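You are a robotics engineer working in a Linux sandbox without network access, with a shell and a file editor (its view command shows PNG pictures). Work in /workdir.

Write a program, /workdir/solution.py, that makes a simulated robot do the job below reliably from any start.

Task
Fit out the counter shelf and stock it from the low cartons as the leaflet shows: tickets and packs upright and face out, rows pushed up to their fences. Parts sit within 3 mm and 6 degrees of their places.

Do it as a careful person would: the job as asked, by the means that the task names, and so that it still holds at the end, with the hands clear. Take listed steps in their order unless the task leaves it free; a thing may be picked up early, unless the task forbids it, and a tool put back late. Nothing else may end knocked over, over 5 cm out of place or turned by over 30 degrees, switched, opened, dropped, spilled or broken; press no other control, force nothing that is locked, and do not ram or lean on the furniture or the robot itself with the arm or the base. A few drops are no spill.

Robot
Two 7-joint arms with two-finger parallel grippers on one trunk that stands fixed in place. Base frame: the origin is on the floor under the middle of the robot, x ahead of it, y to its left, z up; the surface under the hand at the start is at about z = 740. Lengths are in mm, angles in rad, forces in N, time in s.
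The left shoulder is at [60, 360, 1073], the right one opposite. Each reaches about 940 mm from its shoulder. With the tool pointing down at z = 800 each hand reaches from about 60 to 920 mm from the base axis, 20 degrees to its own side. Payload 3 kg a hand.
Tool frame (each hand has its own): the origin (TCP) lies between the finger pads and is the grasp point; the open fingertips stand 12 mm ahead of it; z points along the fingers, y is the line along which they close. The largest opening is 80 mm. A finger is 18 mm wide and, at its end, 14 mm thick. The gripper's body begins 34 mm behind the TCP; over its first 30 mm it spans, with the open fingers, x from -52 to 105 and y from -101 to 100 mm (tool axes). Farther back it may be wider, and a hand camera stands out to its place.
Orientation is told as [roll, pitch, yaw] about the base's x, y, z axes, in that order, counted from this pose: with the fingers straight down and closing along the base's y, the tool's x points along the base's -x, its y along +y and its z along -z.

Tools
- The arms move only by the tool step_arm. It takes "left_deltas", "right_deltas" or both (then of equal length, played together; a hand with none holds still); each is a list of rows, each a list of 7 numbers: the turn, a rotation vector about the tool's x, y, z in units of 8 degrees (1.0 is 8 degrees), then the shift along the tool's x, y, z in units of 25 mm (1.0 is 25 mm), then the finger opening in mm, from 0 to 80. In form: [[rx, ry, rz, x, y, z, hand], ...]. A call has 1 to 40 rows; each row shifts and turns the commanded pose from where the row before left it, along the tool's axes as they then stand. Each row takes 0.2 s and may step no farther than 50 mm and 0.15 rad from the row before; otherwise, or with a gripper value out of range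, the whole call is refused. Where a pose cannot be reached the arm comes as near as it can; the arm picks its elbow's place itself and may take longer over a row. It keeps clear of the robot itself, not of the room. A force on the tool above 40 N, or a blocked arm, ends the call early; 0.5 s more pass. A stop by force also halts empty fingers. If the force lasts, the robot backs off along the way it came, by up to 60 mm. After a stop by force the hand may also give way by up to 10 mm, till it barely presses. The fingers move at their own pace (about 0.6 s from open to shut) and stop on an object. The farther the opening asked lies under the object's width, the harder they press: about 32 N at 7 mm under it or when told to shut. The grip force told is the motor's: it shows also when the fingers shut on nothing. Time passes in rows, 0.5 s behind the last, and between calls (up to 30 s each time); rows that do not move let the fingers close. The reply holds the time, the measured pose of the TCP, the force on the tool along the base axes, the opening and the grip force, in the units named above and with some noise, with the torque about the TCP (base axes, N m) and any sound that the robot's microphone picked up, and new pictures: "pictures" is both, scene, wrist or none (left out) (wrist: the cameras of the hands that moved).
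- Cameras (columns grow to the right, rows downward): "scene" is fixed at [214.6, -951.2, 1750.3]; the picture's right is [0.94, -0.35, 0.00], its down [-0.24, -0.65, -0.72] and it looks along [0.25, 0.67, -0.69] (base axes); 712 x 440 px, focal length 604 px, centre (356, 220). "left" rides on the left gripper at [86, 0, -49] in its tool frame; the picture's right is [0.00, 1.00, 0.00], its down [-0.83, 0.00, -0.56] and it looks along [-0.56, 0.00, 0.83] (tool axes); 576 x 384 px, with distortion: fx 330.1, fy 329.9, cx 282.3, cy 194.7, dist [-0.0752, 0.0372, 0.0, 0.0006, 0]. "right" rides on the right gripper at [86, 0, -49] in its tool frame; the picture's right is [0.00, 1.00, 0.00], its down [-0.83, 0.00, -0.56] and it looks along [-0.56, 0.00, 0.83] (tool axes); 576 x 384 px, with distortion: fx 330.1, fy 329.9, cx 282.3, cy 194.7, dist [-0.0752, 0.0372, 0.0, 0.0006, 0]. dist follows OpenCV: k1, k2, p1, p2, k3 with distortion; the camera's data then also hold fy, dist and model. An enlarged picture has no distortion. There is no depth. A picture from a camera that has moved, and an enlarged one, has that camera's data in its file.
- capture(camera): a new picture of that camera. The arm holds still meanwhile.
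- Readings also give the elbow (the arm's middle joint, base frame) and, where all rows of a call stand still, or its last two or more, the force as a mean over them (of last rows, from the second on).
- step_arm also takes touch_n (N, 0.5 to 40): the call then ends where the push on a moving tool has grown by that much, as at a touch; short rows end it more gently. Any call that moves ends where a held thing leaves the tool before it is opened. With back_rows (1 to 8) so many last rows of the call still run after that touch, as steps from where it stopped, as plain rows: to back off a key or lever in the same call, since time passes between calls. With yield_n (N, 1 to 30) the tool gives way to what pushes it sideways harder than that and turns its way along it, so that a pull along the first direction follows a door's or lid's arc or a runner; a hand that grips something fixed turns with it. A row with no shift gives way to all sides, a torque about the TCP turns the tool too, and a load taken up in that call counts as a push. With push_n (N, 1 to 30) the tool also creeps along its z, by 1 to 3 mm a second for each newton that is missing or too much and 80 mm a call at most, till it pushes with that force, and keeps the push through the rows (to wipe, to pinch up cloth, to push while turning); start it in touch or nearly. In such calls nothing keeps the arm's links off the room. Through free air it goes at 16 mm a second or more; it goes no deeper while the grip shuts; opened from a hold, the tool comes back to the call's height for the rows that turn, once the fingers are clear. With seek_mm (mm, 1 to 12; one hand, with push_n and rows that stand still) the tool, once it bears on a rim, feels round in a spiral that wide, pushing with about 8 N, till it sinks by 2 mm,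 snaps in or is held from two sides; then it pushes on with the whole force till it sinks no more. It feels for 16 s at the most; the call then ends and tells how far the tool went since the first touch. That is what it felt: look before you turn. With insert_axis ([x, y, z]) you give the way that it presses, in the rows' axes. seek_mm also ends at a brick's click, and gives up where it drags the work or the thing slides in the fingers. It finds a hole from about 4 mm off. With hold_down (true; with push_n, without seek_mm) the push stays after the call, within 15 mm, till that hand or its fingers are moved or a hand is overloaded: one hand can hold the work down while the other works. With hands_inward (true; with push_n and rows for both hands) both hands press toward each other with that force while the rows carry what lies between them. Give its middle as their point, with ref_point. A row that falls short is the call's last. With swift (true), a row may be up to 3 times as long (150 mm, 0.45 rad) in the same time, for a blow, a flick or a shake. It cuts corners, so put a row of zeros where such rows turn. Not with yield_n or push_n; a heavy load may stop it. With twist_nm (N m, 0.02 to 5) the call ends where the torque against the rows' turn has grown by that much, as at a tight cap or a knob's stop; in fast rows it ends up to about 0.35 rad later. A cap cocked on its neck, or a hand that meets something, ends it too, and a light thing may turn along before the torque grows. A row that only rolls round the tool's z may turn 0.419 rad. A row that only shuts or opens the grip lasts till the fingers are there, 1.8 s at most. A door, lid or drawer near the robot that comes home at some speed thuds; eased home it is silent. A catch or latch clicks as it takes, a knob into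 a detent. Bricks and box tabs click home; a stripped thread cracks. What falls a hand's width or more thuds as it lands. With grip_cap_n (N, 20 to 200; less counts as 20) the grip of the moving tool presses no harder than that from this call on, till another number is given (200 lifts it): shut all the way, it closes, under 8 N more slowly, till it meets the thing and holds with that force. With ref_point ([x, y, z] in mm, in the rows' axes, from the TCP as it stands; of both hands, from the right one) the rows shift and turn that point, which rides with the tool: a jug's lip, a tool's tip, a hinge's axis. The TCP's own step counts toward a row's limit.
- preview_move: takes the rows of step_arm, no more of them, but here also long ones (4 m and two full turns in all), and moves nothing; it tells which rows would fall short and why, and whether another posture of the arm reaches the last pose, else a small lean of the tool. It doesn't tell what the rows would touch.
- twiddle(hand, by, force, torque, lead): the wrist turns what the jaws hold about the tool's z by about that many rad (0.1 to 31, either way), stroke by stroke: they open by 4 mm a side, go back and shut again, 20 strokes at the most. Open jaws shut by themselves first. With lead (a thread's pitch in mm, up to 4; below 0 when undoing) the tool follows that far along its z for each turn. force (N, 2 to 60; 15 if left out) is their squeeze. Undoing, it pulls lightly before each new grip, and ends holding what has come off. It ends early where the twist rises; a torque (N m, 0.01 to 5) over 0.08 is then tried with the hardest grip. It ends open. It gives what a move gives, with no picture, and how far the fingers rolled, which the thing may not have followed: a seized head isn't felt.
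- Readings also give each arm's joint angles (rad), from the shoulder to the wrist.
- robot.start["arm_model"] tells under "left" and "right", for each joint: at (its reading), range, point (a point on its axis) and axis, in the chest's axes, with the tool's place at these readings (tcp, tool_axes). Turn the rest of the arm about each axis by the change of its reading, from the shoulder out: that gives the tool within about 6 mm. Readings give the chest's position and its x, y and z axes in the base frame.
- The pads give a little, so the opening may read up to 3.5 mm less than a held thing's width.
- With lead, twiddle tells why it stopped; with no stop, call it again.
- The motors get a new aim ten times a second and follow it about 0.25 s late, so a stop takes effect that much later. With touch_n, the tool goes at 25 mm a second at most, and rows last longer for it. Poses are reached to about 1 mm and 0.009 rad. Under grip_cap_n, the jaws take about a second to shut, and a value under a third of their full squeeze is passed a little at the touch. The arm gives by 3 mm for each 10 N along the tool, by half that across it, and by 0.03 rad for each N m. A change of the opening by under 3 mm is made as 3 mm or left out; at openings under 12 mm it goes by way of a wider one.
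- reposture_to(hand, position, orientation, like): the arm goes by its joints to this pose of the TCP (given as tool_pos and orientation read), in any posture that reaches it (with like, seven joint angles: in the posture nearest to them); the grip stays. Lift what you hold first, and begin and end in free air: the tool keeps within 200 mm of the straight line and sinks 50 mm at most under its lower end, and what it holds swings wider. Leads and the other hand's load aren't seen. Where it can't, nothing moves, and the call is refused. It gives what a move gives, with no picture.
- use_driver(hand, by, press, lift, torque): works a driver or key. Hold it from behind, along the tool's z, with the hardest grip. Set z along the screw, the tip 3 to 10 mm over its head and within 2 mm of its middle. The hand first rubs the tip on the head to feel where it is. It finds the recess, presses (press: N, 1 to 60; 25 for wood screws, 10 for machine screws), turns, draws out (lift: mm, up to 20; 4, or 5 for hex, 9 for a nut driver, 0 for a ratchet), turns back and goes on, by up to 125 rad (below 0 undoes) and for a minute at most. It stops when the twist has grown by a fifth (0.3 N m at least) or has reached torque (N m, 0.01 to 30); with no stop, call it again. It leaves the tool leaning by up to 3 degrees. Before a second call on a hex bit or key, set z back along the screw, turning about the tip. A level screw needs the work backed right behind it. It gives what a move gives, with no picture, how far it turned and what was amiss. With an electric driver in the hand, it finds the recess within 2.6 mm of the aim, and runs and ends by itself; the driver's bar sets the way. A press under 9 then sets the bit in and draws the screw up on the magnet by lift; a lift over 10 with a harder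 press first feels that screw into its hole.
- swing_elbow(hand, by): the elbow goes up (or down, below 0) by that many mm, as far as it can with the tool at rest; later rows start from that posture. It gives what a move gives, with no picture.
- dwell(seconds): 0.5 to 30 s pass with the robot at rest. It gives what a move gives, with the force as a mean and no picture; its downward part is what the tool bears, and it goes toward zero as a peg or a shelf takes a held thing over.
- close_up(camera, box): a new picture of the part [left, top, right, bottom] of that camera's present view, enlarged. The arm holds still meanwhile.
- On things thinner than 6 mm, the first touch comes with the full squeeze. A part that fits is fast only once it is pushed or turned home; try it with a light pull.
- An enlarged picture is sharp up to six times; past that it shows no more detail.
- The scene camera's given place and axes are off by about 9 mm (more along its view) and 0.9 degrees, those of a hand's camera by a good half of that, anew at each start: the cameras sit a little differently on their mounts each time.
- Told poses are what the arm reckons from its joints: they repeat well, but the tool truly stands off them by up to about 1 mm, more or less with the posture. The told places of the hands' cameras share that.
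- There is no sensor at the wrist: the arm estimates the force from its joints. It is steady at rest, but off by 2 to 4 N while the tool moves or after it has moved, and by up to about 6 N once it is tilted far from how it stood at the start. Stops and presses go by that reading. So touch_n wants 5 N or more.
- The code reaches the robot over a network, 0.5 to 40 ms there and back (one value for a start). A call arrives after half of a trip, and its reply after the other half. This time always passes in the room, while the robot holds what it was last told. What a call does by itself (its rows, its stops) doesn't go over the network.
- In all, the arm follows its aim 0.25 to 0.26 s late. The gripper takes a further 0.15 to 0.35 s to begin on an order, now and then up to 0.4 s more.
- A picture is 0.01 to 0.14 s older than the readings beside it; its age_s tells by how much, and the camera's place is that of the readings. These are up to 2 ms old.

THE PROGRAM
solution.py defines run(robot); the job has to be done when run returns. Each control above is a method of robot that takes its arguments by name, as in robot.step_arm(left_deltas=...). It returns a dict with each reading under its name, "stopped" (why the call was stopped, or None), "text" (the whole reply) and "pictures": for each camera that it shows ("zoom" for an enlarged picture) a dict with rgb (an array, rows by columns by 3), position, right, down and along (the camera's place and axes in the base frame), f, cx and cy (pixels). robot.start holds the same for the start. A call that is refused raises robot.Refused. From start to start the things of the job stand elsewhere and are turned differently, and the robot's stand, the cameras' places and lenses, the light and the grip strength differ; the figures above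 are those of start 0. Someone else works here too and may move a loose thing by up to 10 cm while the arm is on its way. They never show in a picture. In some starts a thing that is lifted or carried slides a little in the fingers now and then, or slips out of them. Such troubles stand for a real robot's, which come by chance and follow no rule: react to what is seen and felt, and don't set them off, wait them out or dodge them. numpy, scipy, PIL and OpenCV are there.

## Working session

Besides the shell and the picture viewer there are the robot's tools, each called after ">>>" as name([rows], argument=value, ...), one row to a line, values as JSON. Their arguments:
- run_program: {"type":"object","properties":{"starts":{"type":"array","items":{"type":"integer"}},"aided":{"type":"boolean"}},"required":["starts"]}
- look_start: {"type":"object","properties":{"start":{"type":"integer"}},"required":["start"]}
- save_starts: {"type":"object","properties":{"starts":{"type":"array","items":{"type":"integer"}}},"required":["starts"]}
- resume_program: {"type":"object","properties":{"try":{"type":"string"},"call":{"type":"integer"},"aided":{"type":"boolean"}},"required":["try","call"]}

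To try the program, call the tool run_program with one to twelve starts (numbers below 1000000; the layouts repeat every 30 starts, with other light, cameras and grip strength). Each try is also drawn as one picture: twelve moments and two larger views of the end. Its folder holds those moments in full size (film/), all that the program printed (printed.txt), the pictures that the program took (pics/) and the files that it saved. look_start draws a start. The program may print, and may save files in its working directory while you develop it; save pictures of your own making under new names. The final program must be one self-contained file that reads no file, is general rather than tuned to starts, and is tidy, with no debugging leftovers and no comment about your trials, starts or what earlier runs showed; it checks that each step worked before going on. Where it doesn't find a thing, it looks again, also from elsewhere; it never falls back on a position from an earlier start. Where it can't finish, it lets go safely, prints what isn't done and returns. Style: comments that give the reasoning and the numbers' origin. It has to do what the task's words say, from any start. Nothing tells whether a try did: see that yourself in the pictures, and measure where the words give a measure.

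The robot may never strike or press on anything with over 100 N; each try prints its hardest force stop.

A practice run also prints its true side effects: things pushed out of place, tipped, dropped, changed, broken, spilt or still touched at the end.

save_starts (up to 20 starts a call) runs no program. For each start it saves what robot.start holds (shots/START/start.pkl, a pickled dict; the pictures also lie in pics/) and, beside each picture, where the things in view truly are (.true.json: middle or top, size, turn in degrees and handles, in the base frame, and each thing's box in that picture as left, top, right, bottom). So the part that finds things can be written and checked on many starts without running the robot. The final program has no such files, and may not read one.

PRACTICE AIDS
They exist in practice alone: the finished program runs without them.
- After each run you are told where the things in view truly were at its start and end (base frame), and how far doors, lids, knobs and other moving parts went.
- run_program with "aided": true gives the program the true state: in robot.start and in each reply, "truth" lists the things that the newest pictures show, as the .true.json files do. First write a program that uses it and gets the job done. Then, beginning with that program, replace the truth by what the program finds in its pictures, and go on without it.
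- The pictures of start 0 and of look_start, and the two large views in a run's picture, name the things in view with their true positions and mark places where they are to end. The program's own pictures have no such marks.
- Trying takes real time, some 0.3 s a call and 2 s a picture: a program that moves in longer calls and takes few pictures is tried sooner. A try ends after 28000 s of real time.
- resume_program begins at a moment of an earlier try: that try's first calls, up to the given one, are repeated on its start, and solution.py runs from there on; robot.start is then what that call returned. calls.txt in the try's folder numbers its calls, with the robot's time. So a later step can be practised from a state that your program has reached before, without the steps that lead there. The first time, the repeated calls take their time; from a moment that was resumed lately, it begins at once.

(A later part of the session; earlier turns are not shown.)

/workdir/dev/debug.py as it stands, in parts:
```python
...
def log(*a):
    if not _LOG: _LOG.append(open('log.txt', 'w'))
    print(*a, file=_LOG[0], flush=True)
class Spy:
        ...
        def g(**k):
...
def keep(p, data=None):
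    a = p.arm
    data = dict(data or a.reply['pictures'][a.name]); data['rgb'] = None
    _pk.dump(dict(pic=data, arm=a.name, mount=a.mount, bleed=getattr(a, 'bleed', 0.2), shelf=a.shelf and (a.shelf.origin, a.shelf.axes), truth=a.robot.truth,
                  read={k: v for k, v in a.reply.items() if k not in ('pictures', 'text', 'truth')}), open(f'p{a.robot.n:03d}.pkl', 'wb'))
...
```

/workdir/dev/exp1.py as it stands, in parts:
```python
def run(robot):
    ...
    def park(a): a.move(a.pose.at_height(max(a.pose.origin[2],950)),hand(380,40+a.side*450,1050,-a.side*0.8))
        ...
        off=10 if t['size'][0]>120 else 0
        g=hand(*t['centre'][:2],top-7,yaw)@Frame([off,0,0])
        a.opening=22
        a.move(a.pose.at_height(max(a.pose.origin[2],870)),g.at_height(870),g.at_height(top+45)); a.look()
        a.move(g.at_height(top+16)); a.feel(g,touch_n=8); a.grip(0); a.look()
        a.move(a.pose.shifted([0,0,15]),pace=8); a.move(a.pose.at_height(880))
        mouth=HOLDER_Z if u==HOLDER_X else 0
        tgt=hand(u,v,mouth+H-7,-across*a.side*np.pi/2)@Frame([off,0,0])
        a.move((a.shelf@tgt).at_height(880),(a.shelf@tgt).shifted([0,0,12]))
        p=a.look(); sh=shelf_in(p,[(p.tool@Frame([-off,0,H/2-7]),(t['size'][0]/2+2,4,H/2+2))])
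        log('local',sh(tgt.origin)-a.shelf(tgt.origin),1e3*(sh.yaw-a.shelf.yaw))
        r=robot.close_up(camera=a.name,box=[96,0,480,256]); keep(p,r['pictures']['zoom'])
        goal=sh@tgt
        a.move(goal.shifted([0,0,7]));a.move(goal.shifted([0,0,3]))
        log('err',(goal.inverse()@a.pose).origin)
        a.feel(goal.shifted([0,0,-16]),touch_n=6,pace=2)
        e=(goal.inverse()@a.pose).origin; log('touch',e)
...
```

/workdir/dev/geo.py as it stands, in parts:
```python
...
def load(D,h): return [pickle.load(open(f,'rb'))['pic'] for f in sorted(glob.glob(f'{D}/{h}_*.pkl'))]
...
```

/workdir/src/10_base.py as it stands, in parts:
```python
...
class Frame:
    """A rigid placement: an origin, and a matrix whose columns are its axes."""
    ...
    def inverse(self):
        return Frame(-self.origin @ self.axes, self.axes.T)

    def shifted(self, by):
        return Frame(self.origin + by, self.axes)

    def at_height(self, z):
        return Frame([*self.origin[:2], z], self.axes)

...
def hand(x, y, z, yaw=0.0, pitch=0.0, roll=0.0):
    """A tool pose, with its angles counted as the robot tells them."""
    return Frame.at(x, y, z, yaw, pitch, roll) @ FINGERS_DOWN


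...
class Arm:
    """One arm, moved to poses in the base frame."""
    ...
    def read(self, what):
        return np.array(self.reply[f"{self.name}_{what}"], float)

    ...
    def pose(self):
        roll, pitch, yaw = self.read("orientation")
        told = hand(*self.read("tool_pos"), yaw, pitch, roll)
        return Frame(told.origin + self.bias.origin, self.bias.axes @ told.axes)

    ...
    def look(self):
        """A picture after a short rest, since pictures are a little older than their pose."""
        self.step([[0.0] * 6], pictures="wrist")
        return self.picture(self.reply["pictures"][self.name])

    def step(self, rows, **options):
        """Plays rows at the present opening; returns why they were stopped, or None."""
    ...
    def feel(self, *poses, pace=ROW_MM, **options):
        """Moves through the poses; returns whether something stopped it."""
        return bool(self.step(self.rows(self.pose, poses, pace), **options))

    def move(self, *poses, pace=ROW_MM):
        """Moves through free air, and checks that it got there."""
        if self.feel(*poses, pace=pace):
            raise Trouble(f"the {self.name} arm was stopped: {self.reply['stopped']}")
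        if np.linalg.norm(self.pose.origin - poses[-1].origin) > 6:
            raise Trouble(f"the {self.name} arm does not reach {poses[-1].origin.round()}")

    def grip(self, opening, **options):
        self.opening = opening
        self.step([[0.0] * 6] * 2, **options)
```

>>> run_program(starts=[4], aided=true)

```text
start 4: the program crashed; ended at 117 s after 74 calls; force stops 0; side effects: lanes divider is still touched; picture: runs/008_start4/film.png
truly, at the start (base frame, mm): lane divider middle [363.0, 100.0, 774.0], turned -90.0 degrees; lane divider middle [363.0, -100.0, 774.0], turned -90.0 degrees; lane divider middle [394.0, 100.0, 774.0], turned -90.0 degrees; lane divider middle [394.0, -100.0, 774.0], turned -90.0 degrees; long front fence middle [332.0, 149.0, 767.0], turned -90.0 degrees; blue price ticket middle [301.0, -125.0, 771.0], turned -90.0 degrees; short front fence middle [332.0, 0.0, 767.0], turned -90.0 degrees; yellow price ticket middle [301.0, 125.0, 771.0], turned -90.0 degrees; long front fence middle [332.0, -149.0, 767.0], turned -90.0 degrees; purple price ticket middle [301.0, 0.0, 771.0], turned -90.0 degrees; lavender wipes pack middle [386.0, 331.0, 787.0], turned -76.0 degrees; pocket wipes pack middle [448.0, 344.0, 777.0], turned -79.0 degrees; travel wipes pack middle [509.0, 358.0, 776.0], turned -76.0 degrees; lavender wipes pack middle [571.0, 372.0, 787.0], turned 102.0 degrees; pocket wipes pack middle [632.0, 386.0, 777.0], turned -75.0 degrees; travel wipes pack middle [354.0, -328.0, 776.0], turned -91.0 degrees
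truly, at the end (base frame, mm): lane divider middle [364.0, 100.0, 774.0], turned -90.0 degrees; lane divider middle [542.0, -56.0, 784.0], turned -180.0 degrees; lane divider middle [551.0, 55.0, 819.0], turned 0.0 degrees; lane divider middle [543.0, -204.0, 784.0], turned -180.0 degrees; long front fence middle [333.0, 149.0, 767.0], turned -90.0 degrees; blue price ticket middle [302.0, -125.0, 771.0], turned -90.0 degrees; short front fence middle [333.0, 0.0, 767.0], turned -90.0 degrees; yellow price ticket middle [302.0, 125.0, 771.0], turned -90.0 degrees; long front fence middle [333.0, -149.0, 767.0], turned -90.0 degrees; purple price ticket middle [302.0, 0.0, 771.0], turned -90.0 degrees; lavender wipes pack middle [386.0, 331.0, 787.0], turned -76.0 degrees; pocket wipes pack middle [448.0, 344.0, 777.0], turned -79.0 degrees; travel wipes pack middle [509.0, 358.0, 776.0], turned -76.0 degrees; lavender wipes pack middle [571.0, 372.0, 787.0], turned 102.0 degrees; pocket wipes pack middle [632.0, 386.0, 777.0], turned -75.0 degrees; travel wipes pack middle [354.0, -328.0, 776.0], turned -91.0 degrees
Traceback (most recent call last):
  File "solution.py", line 517, in run
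    a.move(goal.shifted([0,0,7]));a.move(goal.shifted([0,0,3]))
    ~~~~~~^^^^^^^^^^^^^^^^^^^^^^^
  File "solution.py", line 219, in move
    raise Trouble(f"the {self.name} arm does not reach {poses[-1].origin.round()}")
<run_path>.Trouble: the left arm does not reach [531.  55. 824.]
```

```bash
cd /workdir; d=$(ls -d runs/*|tail -1); grep -v '^   #' $d/log.txt; grep -A22 -m1 '^==' $d/log.txt; grep -e seek_mm -e "'touch_n': 6" $d/log.txt
```

```text
left [ 1.78  1.4   3.17 -5.23  9.43  4.38] [466.69  -0.47 767.99] 2.214658125377368 0.15083327980075242
right [ 1.15 -1.73 -8.85  1.   -3.39 -5.66] [467.01   0.67 768.  ] 1.2280049659258776 0.23848619081768627
== lane divider right [394.0, -100.0, 774.0] -90.0
local [-0.09  0.07  0.04] -0.4407557291239766
err [ 0.92  0.26 -2.92]
touch [1.22 0.16 3.08]
seek [ 1.12 -0.14 11.78]
truth [('lane divider', array([  75.74, -204.76,   16.  ]), -180.0, 0, [756.0, 812.0])]
== lane divider right [363.0, -100.0, 774.0] -90.0
local [ 0.23  0.12 -0.  ] -3.630307910187503
err [ 0.5   0.4  -3.06]
touch [ 0.2   0.3  11.44]
truth [('lane divider', array([ 74.92, -56.76,  16.  ]), -180.0, 0, [756.0, 812.0])]
== lane divider left [394.0, 100.0, 774.0] -90.0
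local [-0.25 -0.21  0.21] 0.6210553587672408
== lane divider right [394.0, -100.0, 774.0] -90.0
   #27 t53.3 r n16 [394.1, -110.3, 847.6] [0.002, 0.007, 1.574] F[1.1, 3.2, -0.3] w22.3/22 g0.0  
   #28 t54.0 r n1 [394.1, -110.5, 847.6] [0.004, 0.005, 1.573] F[1.0, 2.9, -0.4] w22.3/22 g0.0 {'pictures': 'wrist'} 
   #29 t54.8 r n1 [393.5, -110.6, 818.5] [0.0, -0.002, 1.573] F[2.3, -0.3, -0.3] w22.3/22 g0.2  
   #30 t56.2 r n1 [394.2, -111.4, 795.5] [0.0, -0.002, 1.571] F[2.5, 0.3, -1.2] w22.3/22 g0.2 {'touch_n': 8} 
   #31 t57.5 r n2 [394.2, -111.4, 795.6] [0.0, -0.002, 1.573] F[2.5, 0.1, -1.1] w4.0/0 g44.1  
   #32 t58.2 r n1 [394.2, -111.4, 795.6] [0.0, -0.002, 1.573] F[2.6, 0.2, -1.0] w4.0/0 g43.6 {'pictures': 'wrist'} 
   #33 t59.1 r n2 [394.2, -111.2, 809.7] [0.0, -0.002, 1.571] F[1.8, 1.0, 1.2] w4.0/0 g44.3  
   #34 t60.2 r n2 [394.5, -111.0, 881.0] [0.0, -0.002, 1.571] F[1.9, 3.0, 0.0] w4.0/0 g44.5  
   #35 t63.5 r n14 [531.5, -204.3, 827.3] [0.002, 0.005, 0.002] F[-1.8, 0.4, 0.6] w4.0/0 g43.9  
   #36 t64.2 r n1 [531.5, -204.3, 827.3] [0.002, 0.005, 0.002] F[-1.1, 0.5, 0.0] w4.0/0 g43.8 {'pictures': 'wrist'} 
local [-0.09  0.07  0.04] -0.4407557291239766
   #38 t65.0 r n1 [531.4, -204.6, 824.3] [-0.005, -0.003, 0.004] F[-5.1, 2.7, 2.3] w4.0/0 g43.7  
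   #39 t65.7 r n1 [531.5, -203.8, 820.3] [0.002, -0.002, 0.0] F[-7.0, -0.1, 1.9] w4.0/0 g44.3  
err [ 0.92  0.26 -2.92]
   #40 t67.3 r n10 [531.2, -203.9, 814.3] [0.004, 0.0, 0.0] F[2.5, 0.7, 1.0] w4.0/0 g44.0 {'touch_n': 6} stopped in row 5 (right hand): the force on the tool changed by as much as was asked; the commanded pose now lies on the row's line, as far along as the tool got
touch [1.22 0.16 3.08]
   #41 t74.8 r n3 [531.3, -204.2, 805.6] [0.002, -0.005, 0.005] F[1.0, 0.3, 0.0] w4.0/0 g43.9 {'push_n': 8, 'seek_mm': 3} the right tool went since the first touch: [0.1, -0.3, -0.1] stopped in row 3 (right hand): it sank and bears again, or is held from two sides; the commanded pose is now the measured one
seek [ 1.12 -0.14 11.78]
   #42 t76.1 r n2 [532.3, -203.7, 805.5] [0.002, -0.003, 0.005] F[1.4, 1.2, 0.9] w16.1/16 g0.1  
   #43 t77.0 r n2 [531.6, -204.0, 854.7] [0.004, -0.005, 0.005] F[5.0, 0.9, 0.7] w16.1/16 g0.1  
   #44 t77.8 r n1 [531.6, -203.8, 854.8] [0.002, -0.005, 0.005] F[4.4, 0.4, 0.7] w16.1/16 g0.1 {'pictures': 'wrist'} 
truth [('lane divider', array([  75.74, -204.76,   16.  ]), -180.0, 0, [756.0, 812.0])]
   #40 t67.3 r n10 [531.2, -203.9, 814.3] [0.004, 0.0, 0.0] F[2.5, 0.7, 1.0] w4.0/0 g44.0 {'touch_n': 6} stopped in row 5 (right hand): the force on the tool changed by as much as was asked; the commanded pose now lies on the row's line, as far along as the tool got
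   #41 t74.8 r n3 [531.3, -204.2, 805.6] [0.002, -0.005, 0.005] F[1.0, 0.3, 0.0] w4.0/0 g43.9 {'push_n': 8, 'seek_mm': 3} the right tool went since the first touch: [0.1, -0.3, -0.1] stopped in row 3 (right hand): it sank and bears again, or is held from two sides; the commanded pose is now the measured one
   #58 t95.8 r n10 [532.0, -55.6, 805.5] [-0.005, -0.003, 0.001] F[4.9, 1.0, 0.4] w4.0/0 g44.0 {'touch_n': 6} stopped in row 9 (right hand): the force on the tool changed by as much as was asked; the commanded pose now lies on the row's line, as far along as the tool got
```

```bash
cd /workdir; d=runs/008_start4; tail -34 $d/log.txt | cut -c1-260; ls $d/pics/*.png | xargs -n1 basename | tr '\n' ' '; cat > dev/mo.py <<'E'
import sys,glob,cv2,numpy as np
d=sys.argv[1]; cols=int(sys.argv[2]); ims=[]
for n in sys.argv[3:]:
    f=glob.glob(f'{d}/pics/{int(n):03d}_*.png')[0]; im=cv2.imread(f); im=cv2.resize(im if 'scene' in f else im[::-1,::-1],(576,384)).copy(); cv2.putText(im,n,(5,375),0,.7,(0,255,255),2); ims.append(im)
while len(ims)%cols: ims.append(0*ims[0])
cv2.imwrite('view/a.jpg',np.vstack([np.hstack(ims[i:i+cols]) for i in range(0,len(ims),cols)]),[1,92])
E
python3 dev/mo.py $d 3 24 26 28 32 36 37 44 54 72
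```

```text
   #45 t81.1 r n14 [362.7, -110.4, 848.3] [0.001, 0.002, 1.571] F[2.0, 2.7, -0.7] w22.0/22 g0.2  
   #46 t81.8 r n1 [362.9, -110.7, 848.1] [0.001, 0.0, 1.569] F[2.6, 2.2, -0.9] w22.0/22 g0.1 {'pictures': 'wrist'} 
   #47 t82.5 r n1 [363.4, -110.4, 818.0] [0.001, 0.002, 1.569] F[4.1, 2.9, 1.0] w22.0/22 g0.1  
   #48 t83.9 r n1 [363.5, -110.3, 795.5] [0.001, 0.0, 1.569] F[2.1, 0.9, -0.8] w22.0/22 g0.0 {'touch_n': 8} 
   #49 t85.2 r n2 [363.6, -110.4, 795.5] [0.001, 0.0, 1.571] F[2.4, 0.8, -1.0] w4.0/0 g43.9  
   #50 t85.9 r n1 [363.6, -110.4, 795.5] [0.001, 0.0, 1.569] F[2.6, 0.9, -1.1] w4.0/0 g43.7 {'pictures': 'wrist'} 
   #51 t86.9 r n2 [363.3, -111.3, 810.6] [0.003, 0.0, 1.569] F[2.4, 1.8, -1.4] w4.0/0 g43.8  
   #52 t87.8 r n2 [362.9, -110.9, 880.0] [0.003, 0.0, 1.569] F[3.4, 1.4, -1.6] w4.0/0 g43.3  
   #53 t91.1 r n14 [532.0, -55.3, 829.3] [0.003, -0.005, 0.011] F[2.2, 0.0, 0.7] w4.0/0 g44.1  
   #54 t91.9 r n1 [532.0, -55.5, 829.2] [0.003, -0.004, 0.005] F[2.9, 0.2, 0.3] w4.0/0 g43.9 {'pictures': 'wrist'} 
local [ 0.23  0.12 -0.  ] -3.630307910187503
   #56 t92.7 r n1 [532.5, -56.3, 823.9] [0.002, 0.005, -0.007] F[4.0, 0.5, -0.4] w4.0/0 g43.9  
   #57 t93.4 r n1 [531.7, -55.5, 820.0] [-0.005, -0.003, 0.001] F[6.1, 1.6, -1.7] w4.0/0 g44.2  
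err [ 0.5   0.4  -3.06]
   #58 t95.8 r n10 [532.0, -55.6, 805.5] [-0.005, -0.003, 0.001] F[4.9, 1.0, 0.4] w4.0/0 g44.0 {'touch_n': 6} stopped in row 9 (right hand): the force on the tool changed by as much as was asked; the commanded pose now lies on the row's line, as far along as t
touch [ 0.2   0.3  11.44]
   #59 t96.9 r n2 [532.0, -55.6, 805.5] [-0.005, -0.003, 0.001] F[4.9, 1.2, 0.4] w16.1/16 g0.1  
   #60 t97.8 r n2 [532.1, -55.9, 855.4] [-0.005, -0.005, 0.001] F[3.7, -1.1, -0.7] w16.1/16 g0.1  
   #61 t98.5 r n1 [532.2, -55.9, 855.2] [-0.005, -0.003, 0.001] F[3.8, -0.8, -0.4] w16.1/16 g0.0 {'pictures': 'wrist'} 
truth [('lane divider', array([ 74.92, -56.76,  16.  ]), -180.0, 0, [756.0, 812.0])]
   #62 t101.4 r n12 [379.7, -409.7, 1051.0] [0.007, -0.005, 0.8] F[3.7, 1.2, 0.6] w16.1/16 g0.1  
== lane divider left [394.0, 100.0, 774.0] -90.0
   #63 t105.1 l n12 [394.0, 110.3, 844.7] [-0.002, 0.005, -1.574] F[-2.0, -1.6, 1.0] w21.7/22 g0.2  
   #64 t105.8 l n1 [393.9, 110.3, 844.7] [-0.002, 0.005, -1.574] F[-2.2, -1.7, 1.0] w21.7/22 g0.1 {'pictures': 'wrist'} 
   #65 t106.5 l n1 [394.7, 109.4, 818.1] [-0.002, 0.0, -1.573] F[-1.2, -1.3, 1.4] w21.7/22 g0.0  
   #66 t108.0 l n1 [395.0, 109.5, 794.9] [-0.002, -0.002, -1.573] F[-0.7, -1.9, 0.2] w21.7/22 g0.1 {'touch_n': 8} 
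   #67 t109.7 l n2 [395.0, 110.5, 795.2] [-0.002, -0.002, -1.566] F[-0.5, -1.8, -0.3] w4.0/0 g44.0  
   #68 t110.4 l n1 [395.0, 110.5, 795.2] [-0.002, -0.002, -1.566] F[-0.5, -1.7, -0.3] w4.0/0 g43.7 {'pictures': 'wrist'} 
   #69 t111.3 l n2 [394.3, 110.6, 810.1] [-0.002, -0.002, -1.567] F[-0.2, -1.6, -2.6] w4.0/0 g43.5  
   #70 t112.2 l n2 [394.8, 110.8, 879.9] [-0.002, -0.002, -1.566] F[-0.3, -0.1, -2.9] w4.0/0 g44.4  
   #71 t115.5 l n14 [532.2, 54.8, 830.3] [0.0, -0.002, -0.002] F[-4.6, 0.5, 6.7] w4.0/0 g44.7  
   #72 t116.2 l n1 [532.0, 54.8, 830.3] [0.0, 0.0, -0.003] F[-3.8, 0.0, 5.4] w4.0/0 g43.9 {'pictures': 'wrist'} 
local [-0.25 -0.21  0.21] 0.6210553587672408
   #74 t117.0 l n1 [532.0, 54.1, 830.3] [0.003, -0.002, 0.003] F[-8.4, 0.2, 19.3] w4.0/0 g43.8  
000_left.png 000_right.png 000_scene.png 003_left.png 006_left.png 009_left.png 011_left.png 014_left.png 018_right.png 020_right.png 023_right.png 025_right.png 028_right.png 031_right.png 033_right.png 036_right.png 040_right.png 045_right.png 047_zoom.png 055_right.png 058_right.png 062_right.png 067_right.png 069_zoom.png 076_right.png 080_left.png 084_left.png 089_left.png 090_zoom.png Traceback (most recent call last):
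  File "/workdir/dev/mo.py", line 4, in <module>
    f=glob.glob(f'{d}/pics/{int(n):03d}_*.png')[0]; im=cv2.imread(f); im=cv2.resize(im if 'scene' in f else im[::-1,::-1],(576,384)).copy(); cv2.putText(im,n,(5,375),0,.7,(0,255,255),2); ims.append(im)
      ~~~~~~~~~~~~~~~~~~~~~~~~~~~~~~~~~~~~~~~~~^^^
IndexError: list index out of range
```

View /workdir/view/a.jpg

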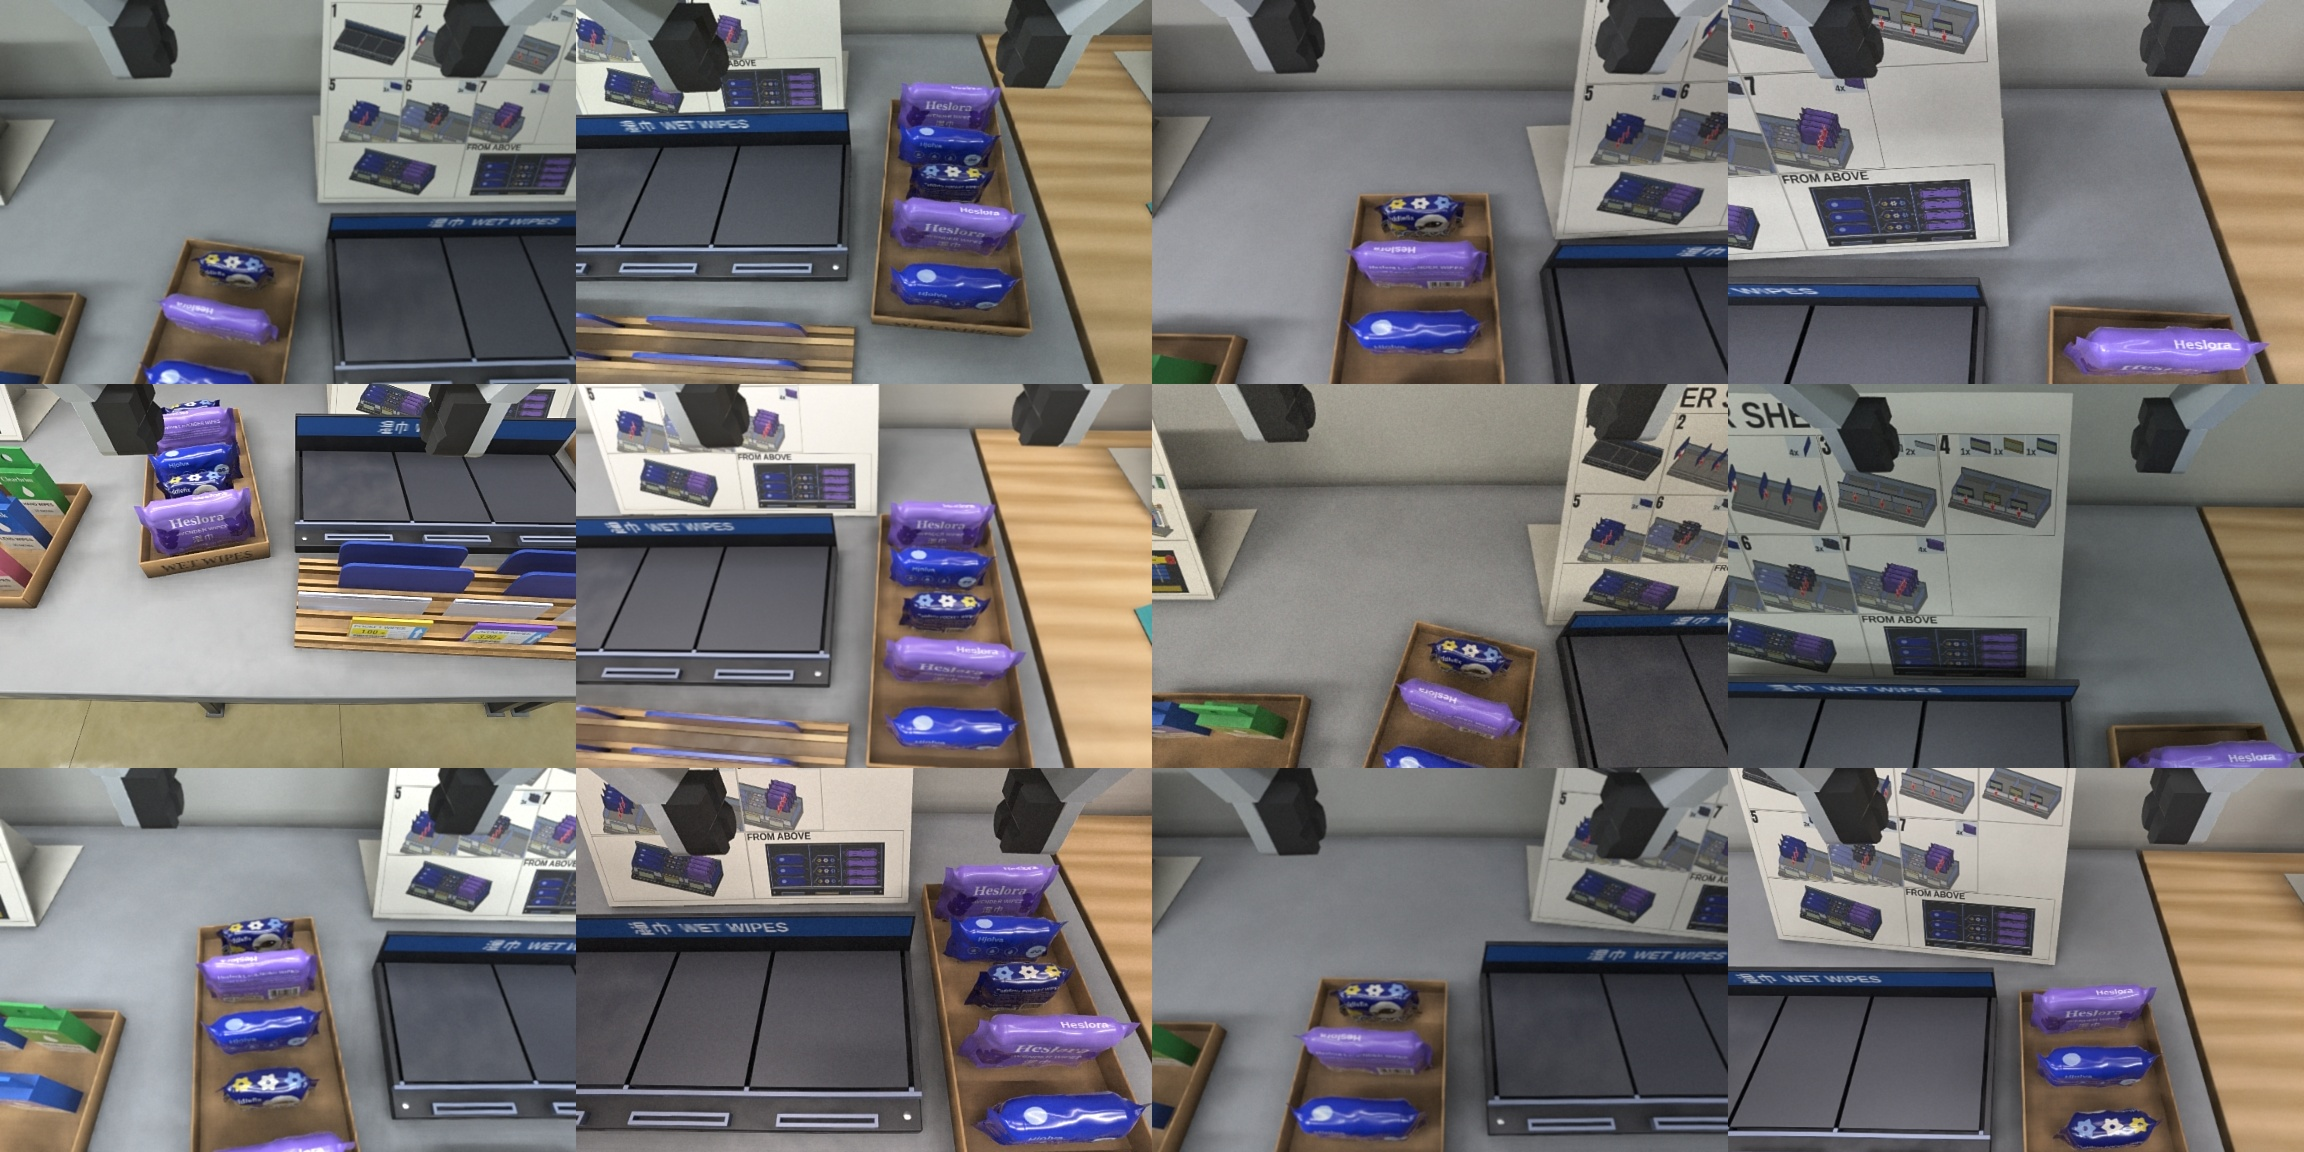

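```bash
cd /workdir; python3 dev/mo.py runs/008_start4 3 31 33 36 40 45 47 55 67 89 && sed -i "s/data\['rgb'\] = None/data['rgb'] = cv2.imencode('.png', np.asarray(data['rgb'], np.uint8))[1]/" dev/debug.py; df -h /workdir | tail -1
```

```text
/dev/vda        252G  1.7G   80G   2% /
```

View /workdir/view/a.jpg

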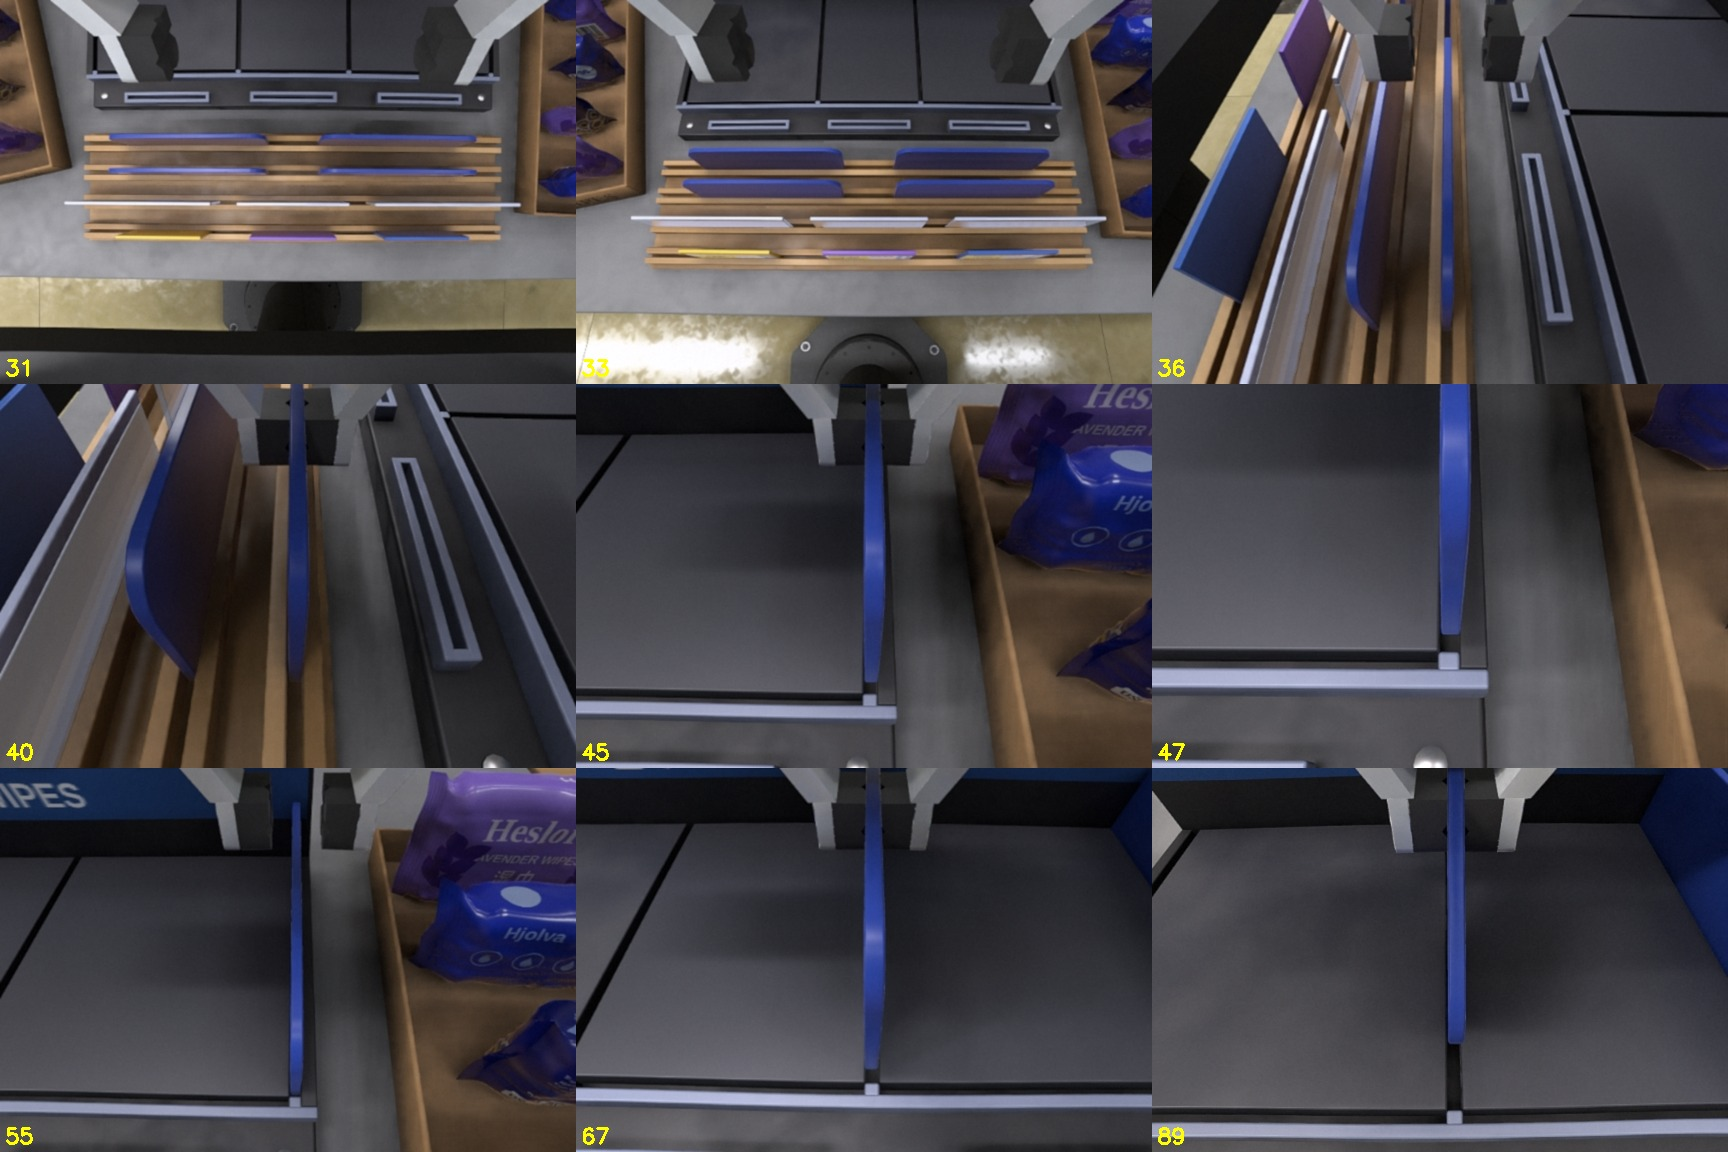

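```bash
cd /workdir; python3 - <<'E'
s=open('dev/exp1.py').read()
s=s.replace("a.move((a.shelf@tgt).at_height(880),(a.shelf@tgt).shifted([0,0,12]))","k=0 if across else -6; a.move((a.shelf@tgt).at_height(880).shifted([k,0,0]),(a.shelf@tgt).shifted([k,0,10]))")
s=s.replace("a.move(goal.shifted([0,0,7]));a.move","a.move(goal.shifted([k/2,0,4]));a.move")
s+='''
    log('PACKS',robot.n)
    a=L
    for t in T[10:13]:
        t=min([x for x in robot.truth if x['name']==t['name']]+[dict(t,far=150)],key=lambda x:np.linalg.norm(np.subtract(x['centre'],t['centre']))+x.get('far',0))
        log('==',t)
        top=t['foot_top_z'][1]; g=hand(*t['centre'][:2],top,np.radians(t['yaw']))
        a.opening=t['size'][1]+12; op=a.opening
        a.move(a.pose.at_height(max(a.pose.origin[2],900)),g.at_height(900),g.at_height(top+60)); a.look()
        for x,z in [(0,8),(0,4),(0,0),(0,-5),(0,-10),(t['size'][0]/2-20,-10),(t['size'][0]/2-10,-10),(t['size'][0]/2,-10),(t['size'][0]/2+6,-10)]:
            a.feel(g@Frame([x,0,-z]),touch_n=8); a.grip(0,grip_cap_n=20); log('width',x,z,a.width,a.read('grip_force'))
            if (x,z)==(0,-10): a.look()
            a.grip(op)
        a.move(g.at_height(900))
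    park(a)
'''
open('dev/exp1.py','w').write(s)
E
cat src/10_base.py src/20_shelf.py dev/debug.py dev/exp1.py > solution.py; cat > dev/mo.py <<'E'
import sys,glob,cv2,pickle,numpy as np
d=sys.argv[1]; cols=int(sys.argv[2]); ims=[]
for n in sys.argv[3:]:
    if '/' in n: d=n; continue
    im=cv2.imdecode(pickle.load(open(f'{d}/p{int(n):03d}.pkl','rb'))['pic']['rgb'],1); im=cv2.resize(im[::-1,::-1,::-1],(576,384)).copy(); cv2.putText(im,n,(5,375),0,.7,(0,255,255),2); ims.append(im)
while len(ims)%cols: ims.append(0*ims[0])
cv2.imwrite('view/a.jpg',np.vstack([np.hstack(ims[i:i+cols]) for i in range(0,len(ims),cols)]),[1,92])
E
```

```text
(no output)
```

>>> run_program(starts=[4], aided=true)

```text
start 4: the program crashed; ended at 214 s after 157 calls; force stops 0; side effects: none; picture: runs/009_start4/film.png
truly, at the start (base frame, mm): lane divider middle [363.0, 100.0, 774.0], turned -90.0 degrees; lane divider middle [363.0, -100.0, 774.0], turned -90.0 degrees; lane divider middle [394.0, 100.0, 774.0], turned -90.0 degrees; lane divider middle [394.0, -100.0, 774.0], turned -90.0 degrees; long front fence middle [332.0, 149.0, 767.0], turned -90.0 degrees; blue price ticket middle [301.0, -125.0, 771.0], turned -90.0 degrees; short front fence middle [332.0, 0.0, 767.0], turned -90.0 degrees; yellow price ticket middle [301.0, 125.0, 771.0], turned -90.0 degrees; long front fence middle [332.0, -149.0, 767.0], turned -90.0 degrees; purple price ticket middle [301.0, 0.0, 771.0], turned -90.0 degrees; lavender wipes pack middle [386.0, 331.0, 787.0], turned -76.0 degrees; pocket wipes pack middle [448.0, 344.0, 777.0], turned -79.0 degrees; travel wipes pack middle [509.0, 358.0, 776.0], turned -76.0 degrees; lavender wipes pack middle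 [571.0, 372.0, 787.0], turned 102.0 degrees; pocket wipes pack middle [632.0, 386.0, 777.0], turned -75.0 degrees; travel wipes pack middle [354.0, -328.0, 776.0], turned -91.0 degrees
truly, at the end (base frame, mm): lane divider middle [543.0, -56.0, 784.0], turned -180.0 degrees; lane divider middle [543.0, 54.0, 784.0], turned 0.0 degrees; lane divider middle [543.0, -206.0, 784.0], turned -180.0 degrees; long front fence middle [464.0, 130.0, 777.0], turned -90.0 degrees; blue price ticket middle [305.0, -125.0, 771.0], turned -90.0 degrees; short front fence middle [465.0, 0.0, 778.0], turned -90.0 degrees; yellow price ticket middle [303.0, 125.0, 771.0], turned -90.0 degrees; long front fence middle [466.0, -131.0, 777.0], turned -90.0 degrees; purple price ticket middle [419.0, -177.0, 763.0], turned -124.0 degrees; lavender wipes pack middle [386.0, 331.0, 787.0], turned -76.0 degrees; pocket wipes pack middle [448.0, 344.0, 777.0], turned -79.0 degrees; travel wipes pack middle [509.0, 358.0, 776.0], turned -76.0 degrees; lavender wipes pack middle [571.0, 372.0, 787.0], turned 102.0 degrees; travel wipes pack middle [354.0, -328.0, 776.0], turned -91.0 degrees; lavender wipes pack middle [417.0, -330.0, 787.0], turned -94.0 degrees; slotted board middle [350.0, 0.0, 748.0], turned -90.0 degrees
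Traceback (most recent call last):
  File "solution.py", line 512, in run
    k=0 if across else -6; a.move((a.shelf@tgt).at_height(880).shifted([k,0,0]),(a.shelf@tgt).shifted([k,0,10]))
                           ~~~~~~^^^^^^^^^^^^^^^^^^^^^^^^^^^^^^^^^^^^^^^^^^^^^^^^^^^^^^^^^^^^^^^^^^^^^^^^^^^^^^^
  File "solution.py", line 217, in move
    raise Trouble(f"the {self.name} arm was stopped: {self.reply['stopped']}")
<run_path>.Trouble: the right arm was stopped: stopped in row 7 (right hand): the held thing left the tool; the commanded pose is now the measured one
```

```bash
cd /workdir; d=$(ls -d runs/*|tail -1); grep -v '^   #' $d/log.txt | tr '\n' ' ' | sed 's/== /\n/g'; echo; ls $d | grep pkl | tr '\n' ' ' | sed 's/.pkl//g'
```

```text
left [ 1.8   1.99  2.35 -5.03  9.4   5.57] [466.58  -0.37 768.85] 1.2831235680740116 0.16121974013578916 right [ 1.21 -1.85 -9.13 -0.15 -3.87 -5.02] [467.19   0.7  768.18] 0.5191444228377595 0.23812452651073643 
lane divider right [394.0, -100.0, 774.0] -90.0 local [-0.25  0.14  0.02] -0.41457232714900555 err [ 0.22 -0.49 -2.58] touch [ 0.12 -0.19 12.72] truth [('lane divider', array([  75.7 , -206.74,   15.82]), -180.0, 5, [756.0, 812.0])] 
lane divider right [363.0, -100.0, 774.0] -90.0 local [-0.09  0.09 -0.05] 0.06996336009283839 err [ 0.17  0.22 -3.8 ] touch [ 0.17 -0.08 12.8 ] truth [('lane divider', array([ 75.78, -56.74,  15.82]), -180.0, 0, [756.0, 812.0])] 
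lane divider left [395.0, 100.0, 774.0] -90.0 local [-0.25  0.1   0.03] 0.6837775787210701 err [-0.11 -0.57 -3.15] touch [-0.11  0.03 13.05] truth [('lane divider', array([76.49, 54.27, 15.15]), 0.0, 5, [756.0, 812.0])] 
lane divider left [364.0, 100.0, 774.0] -90.0 local [ 0.14 -0.27  0.14] 0.18871524334148942 err [ 0.16  0.17 -2.49] touch [-0.24  0.26 13.11] truth [('lane divider', array([ 76.68, 204.27,  15.15]), 0.0, 0, [756.0, 812.0])] 
long front fence left [333.0, 149.0, 767.0] -90.0 local [-0.06  0.11  0.47] -0.6910029342582087 err [-0.25 -0.3  -3.08] touch [-0.05  0.1  12.92] truth [('long front fence', array([ -2.41, 130.38,   8.15]), -90.0, 4, [756.0, 799.0])] 
short front fence left [333.0, 0.0, 767.0] -90.0 local [-0.31  0.33  0.6 ] -0.7579320335617793 err [ 0.38  0.36 -2.58] touch [-0.12  0.16 12.42] truth [('short front fence', array([-1.58,  0.37,  9.15]), -90.0, 1, [756.0, 799.0])] 
long front fence right [334.0, -149.0, 767.0] -90.0 local [-0.34  0.17  0.07] -0.3886959034626742 err [-0.32  0.58 -3.67] touch [0.68 0.28 3.03] seek [ 1.08  0.38 12.73] truth [('long front fence', array([  -2.26, -131.7 ,    8.82]), -90.0, 0, [756.0, 799.0])] 
purple price ticket right [303.0, 0.0, 771.0] -90.0 
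p003 p005 p007 p009 p011 p014 p016 p018 p020 p022 p024 p026 p028 p032 p036 p037 p043 p045 p049 p053 p054 p060 p063 p067 p071 p072 p078 p080 p084 p088 p089 p095 p097 p101 p105 p106 p112 p114 p118 p122 p123 p129 p132 p136 p140 p141 p148 p150 p154 
```

```bash
cd /workdir; d=runs/009_start4; tail -9 $d/log.txt | cut -c1-260
```

```text
   #149 t204.9 r n7 [303.1, 0.4, 842.5] [0.0, 0.002, 1.567] F[3.2, 0.8, -0.9] w22.0/22 g0.0  
   #150 t205.6 r n1 [303.1, 0.1, 842.4] [0.002, 0.002, 1.569] F[3.0, 0.8, -1.0] w22.0/22 g0.0 {'pictures': 'wrist'} 
   #151 t206.5 r n1 [303.2, -0.3, 813.2] [0.002, 0.002, 1.569] F[5.6, 0.3, 0.7] w22.0/22 g0.0  
   #152 t207.9 r n1 [303.3, 0.0, 790.2] [0.005, -0.005, 1.577] F[2.6, 1.9, 2.2] w22.0/22 g0.1 {'touch_n': 8} 
   #153 t209.2 r n2 [303.3, 0.0, 790.2] [0.005, -0.005, 1.577] F[2.7, 2.6, 1.7] w3.1/0 g43.9  
   #154 t209.9 r n1 [303.3, 0.0, 790.2] [0.005, -0.005, 1.577] F[2.9, 2.6, 1.4] w3.1/0 g43.5 {'pictures': 'wrist'} 
   #155 t210.9 r n2 [303.2, -0.3, 805.9] [0.003, -0.005, 1.576] F[3.6, 1.0, -1.4] w1.6/0 g44.1  
   #156 t211.8 r n2 [303.4, -0.3, 879.7] [0.0, -0.002, 1.576] F[3.8, 1.9, -1.2] w1.6/0 g44.6  
   #157 t213.6 r n7 [440.0, -130.2, 833.2] [0.0, -0.002, 1.571] F[4.0, 2.0, -1.6] w0.0/0 g34.0  stopped in row 7 (right hand): the held thing left the tool; the commanded pose is now the measured one
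```

View /workdir/runs/009_start4/film.png

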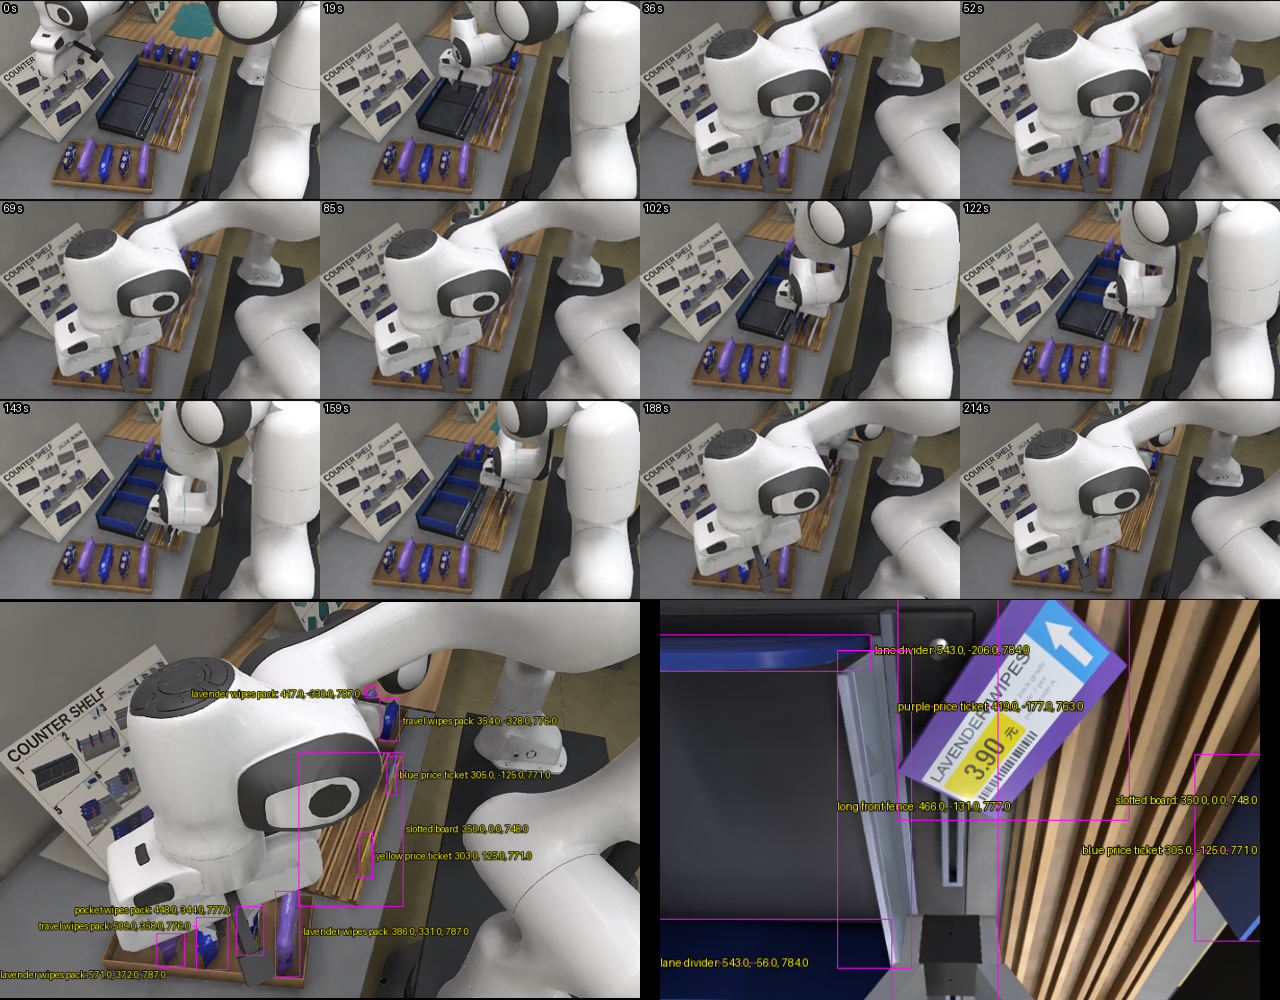

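```bash
cd /workdir; grep -o ' w[0-9.]*/0 \|^== [a-z ]*' runs/009_start4/log.txt | tr -d '\n' | sed 's/==/\n/g; s/\/0 //g'; cat > dev/exp2.py <<'E'
def run(robot):
    robot=Spy(robot)
    r=robot.step_arm(right_deltas=[[0]*6+[22]],left_deltas=[[0]*6+[16]],pictures='both'); robot.start=r
    a=Arm(robot,'right'); a.opening=22
    def rep(tag):
        p=a.look()
        for t in robot.truth:
            if t['name'].startswith('purple'): log(tag,a.width,p.tool.inverse()(t['centre']),t['yaw'],t['tilt'],t['size'],t['foot_top_z'])
    a.grip(0); rep('grip')
    a.move(a.pose.shifted([0,0,15]),pace=8); rep('lift15')
    a.feel(a.pose.at_height(880)); rep('lift')
    for i in range(3): a.step([[0]*6]*5); rep('wait')
    a.feel(hand(440,-130,880,1.571)); rep('over')
    a.feel(hand(440,-130,825,1.571)); rep('down')
E
cat src/10_base.py src/20_shelf.py dev/debug.py dev/exp2.py > solution.py
```

```text
 lane divider right  w4.0 w4.0 w4.0 w4.0 w4.0 w4.0 w4.0 w4.0 w4.0
 lane divider right  w4.0 w4.0 w4.0 w4.0 w4.0 w4.0 w4.0 w4.0 w4.0
 lane divider left  w4.0 w4.0 w4.0 w4.0 w4.0 w4.0 w4.0 w4.0 w4.0
 lane divider left  w4.0 w4.0 w4.0 w4.0 w4.0 w4.0 w4.0 w4.0 w4.0
 long front fence left  w3.1 w3.1 w3.1 w3.1 w3.1 w3.1 w3.1 w3.1 w3.1
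 short front fence left  w3.1 w3.1 w3.1 w3.1 w3.1 w3.1 w3.1 w3.1 w3.1
 long front fence right  w3.1 w3.1 w3.1 w3.1 w3.1 w3.1 w3.1 w3.1 w3.1 w3.1
 purple price ticket right  w3.1 w3.1 w1.6 w1.6 w0.0
```

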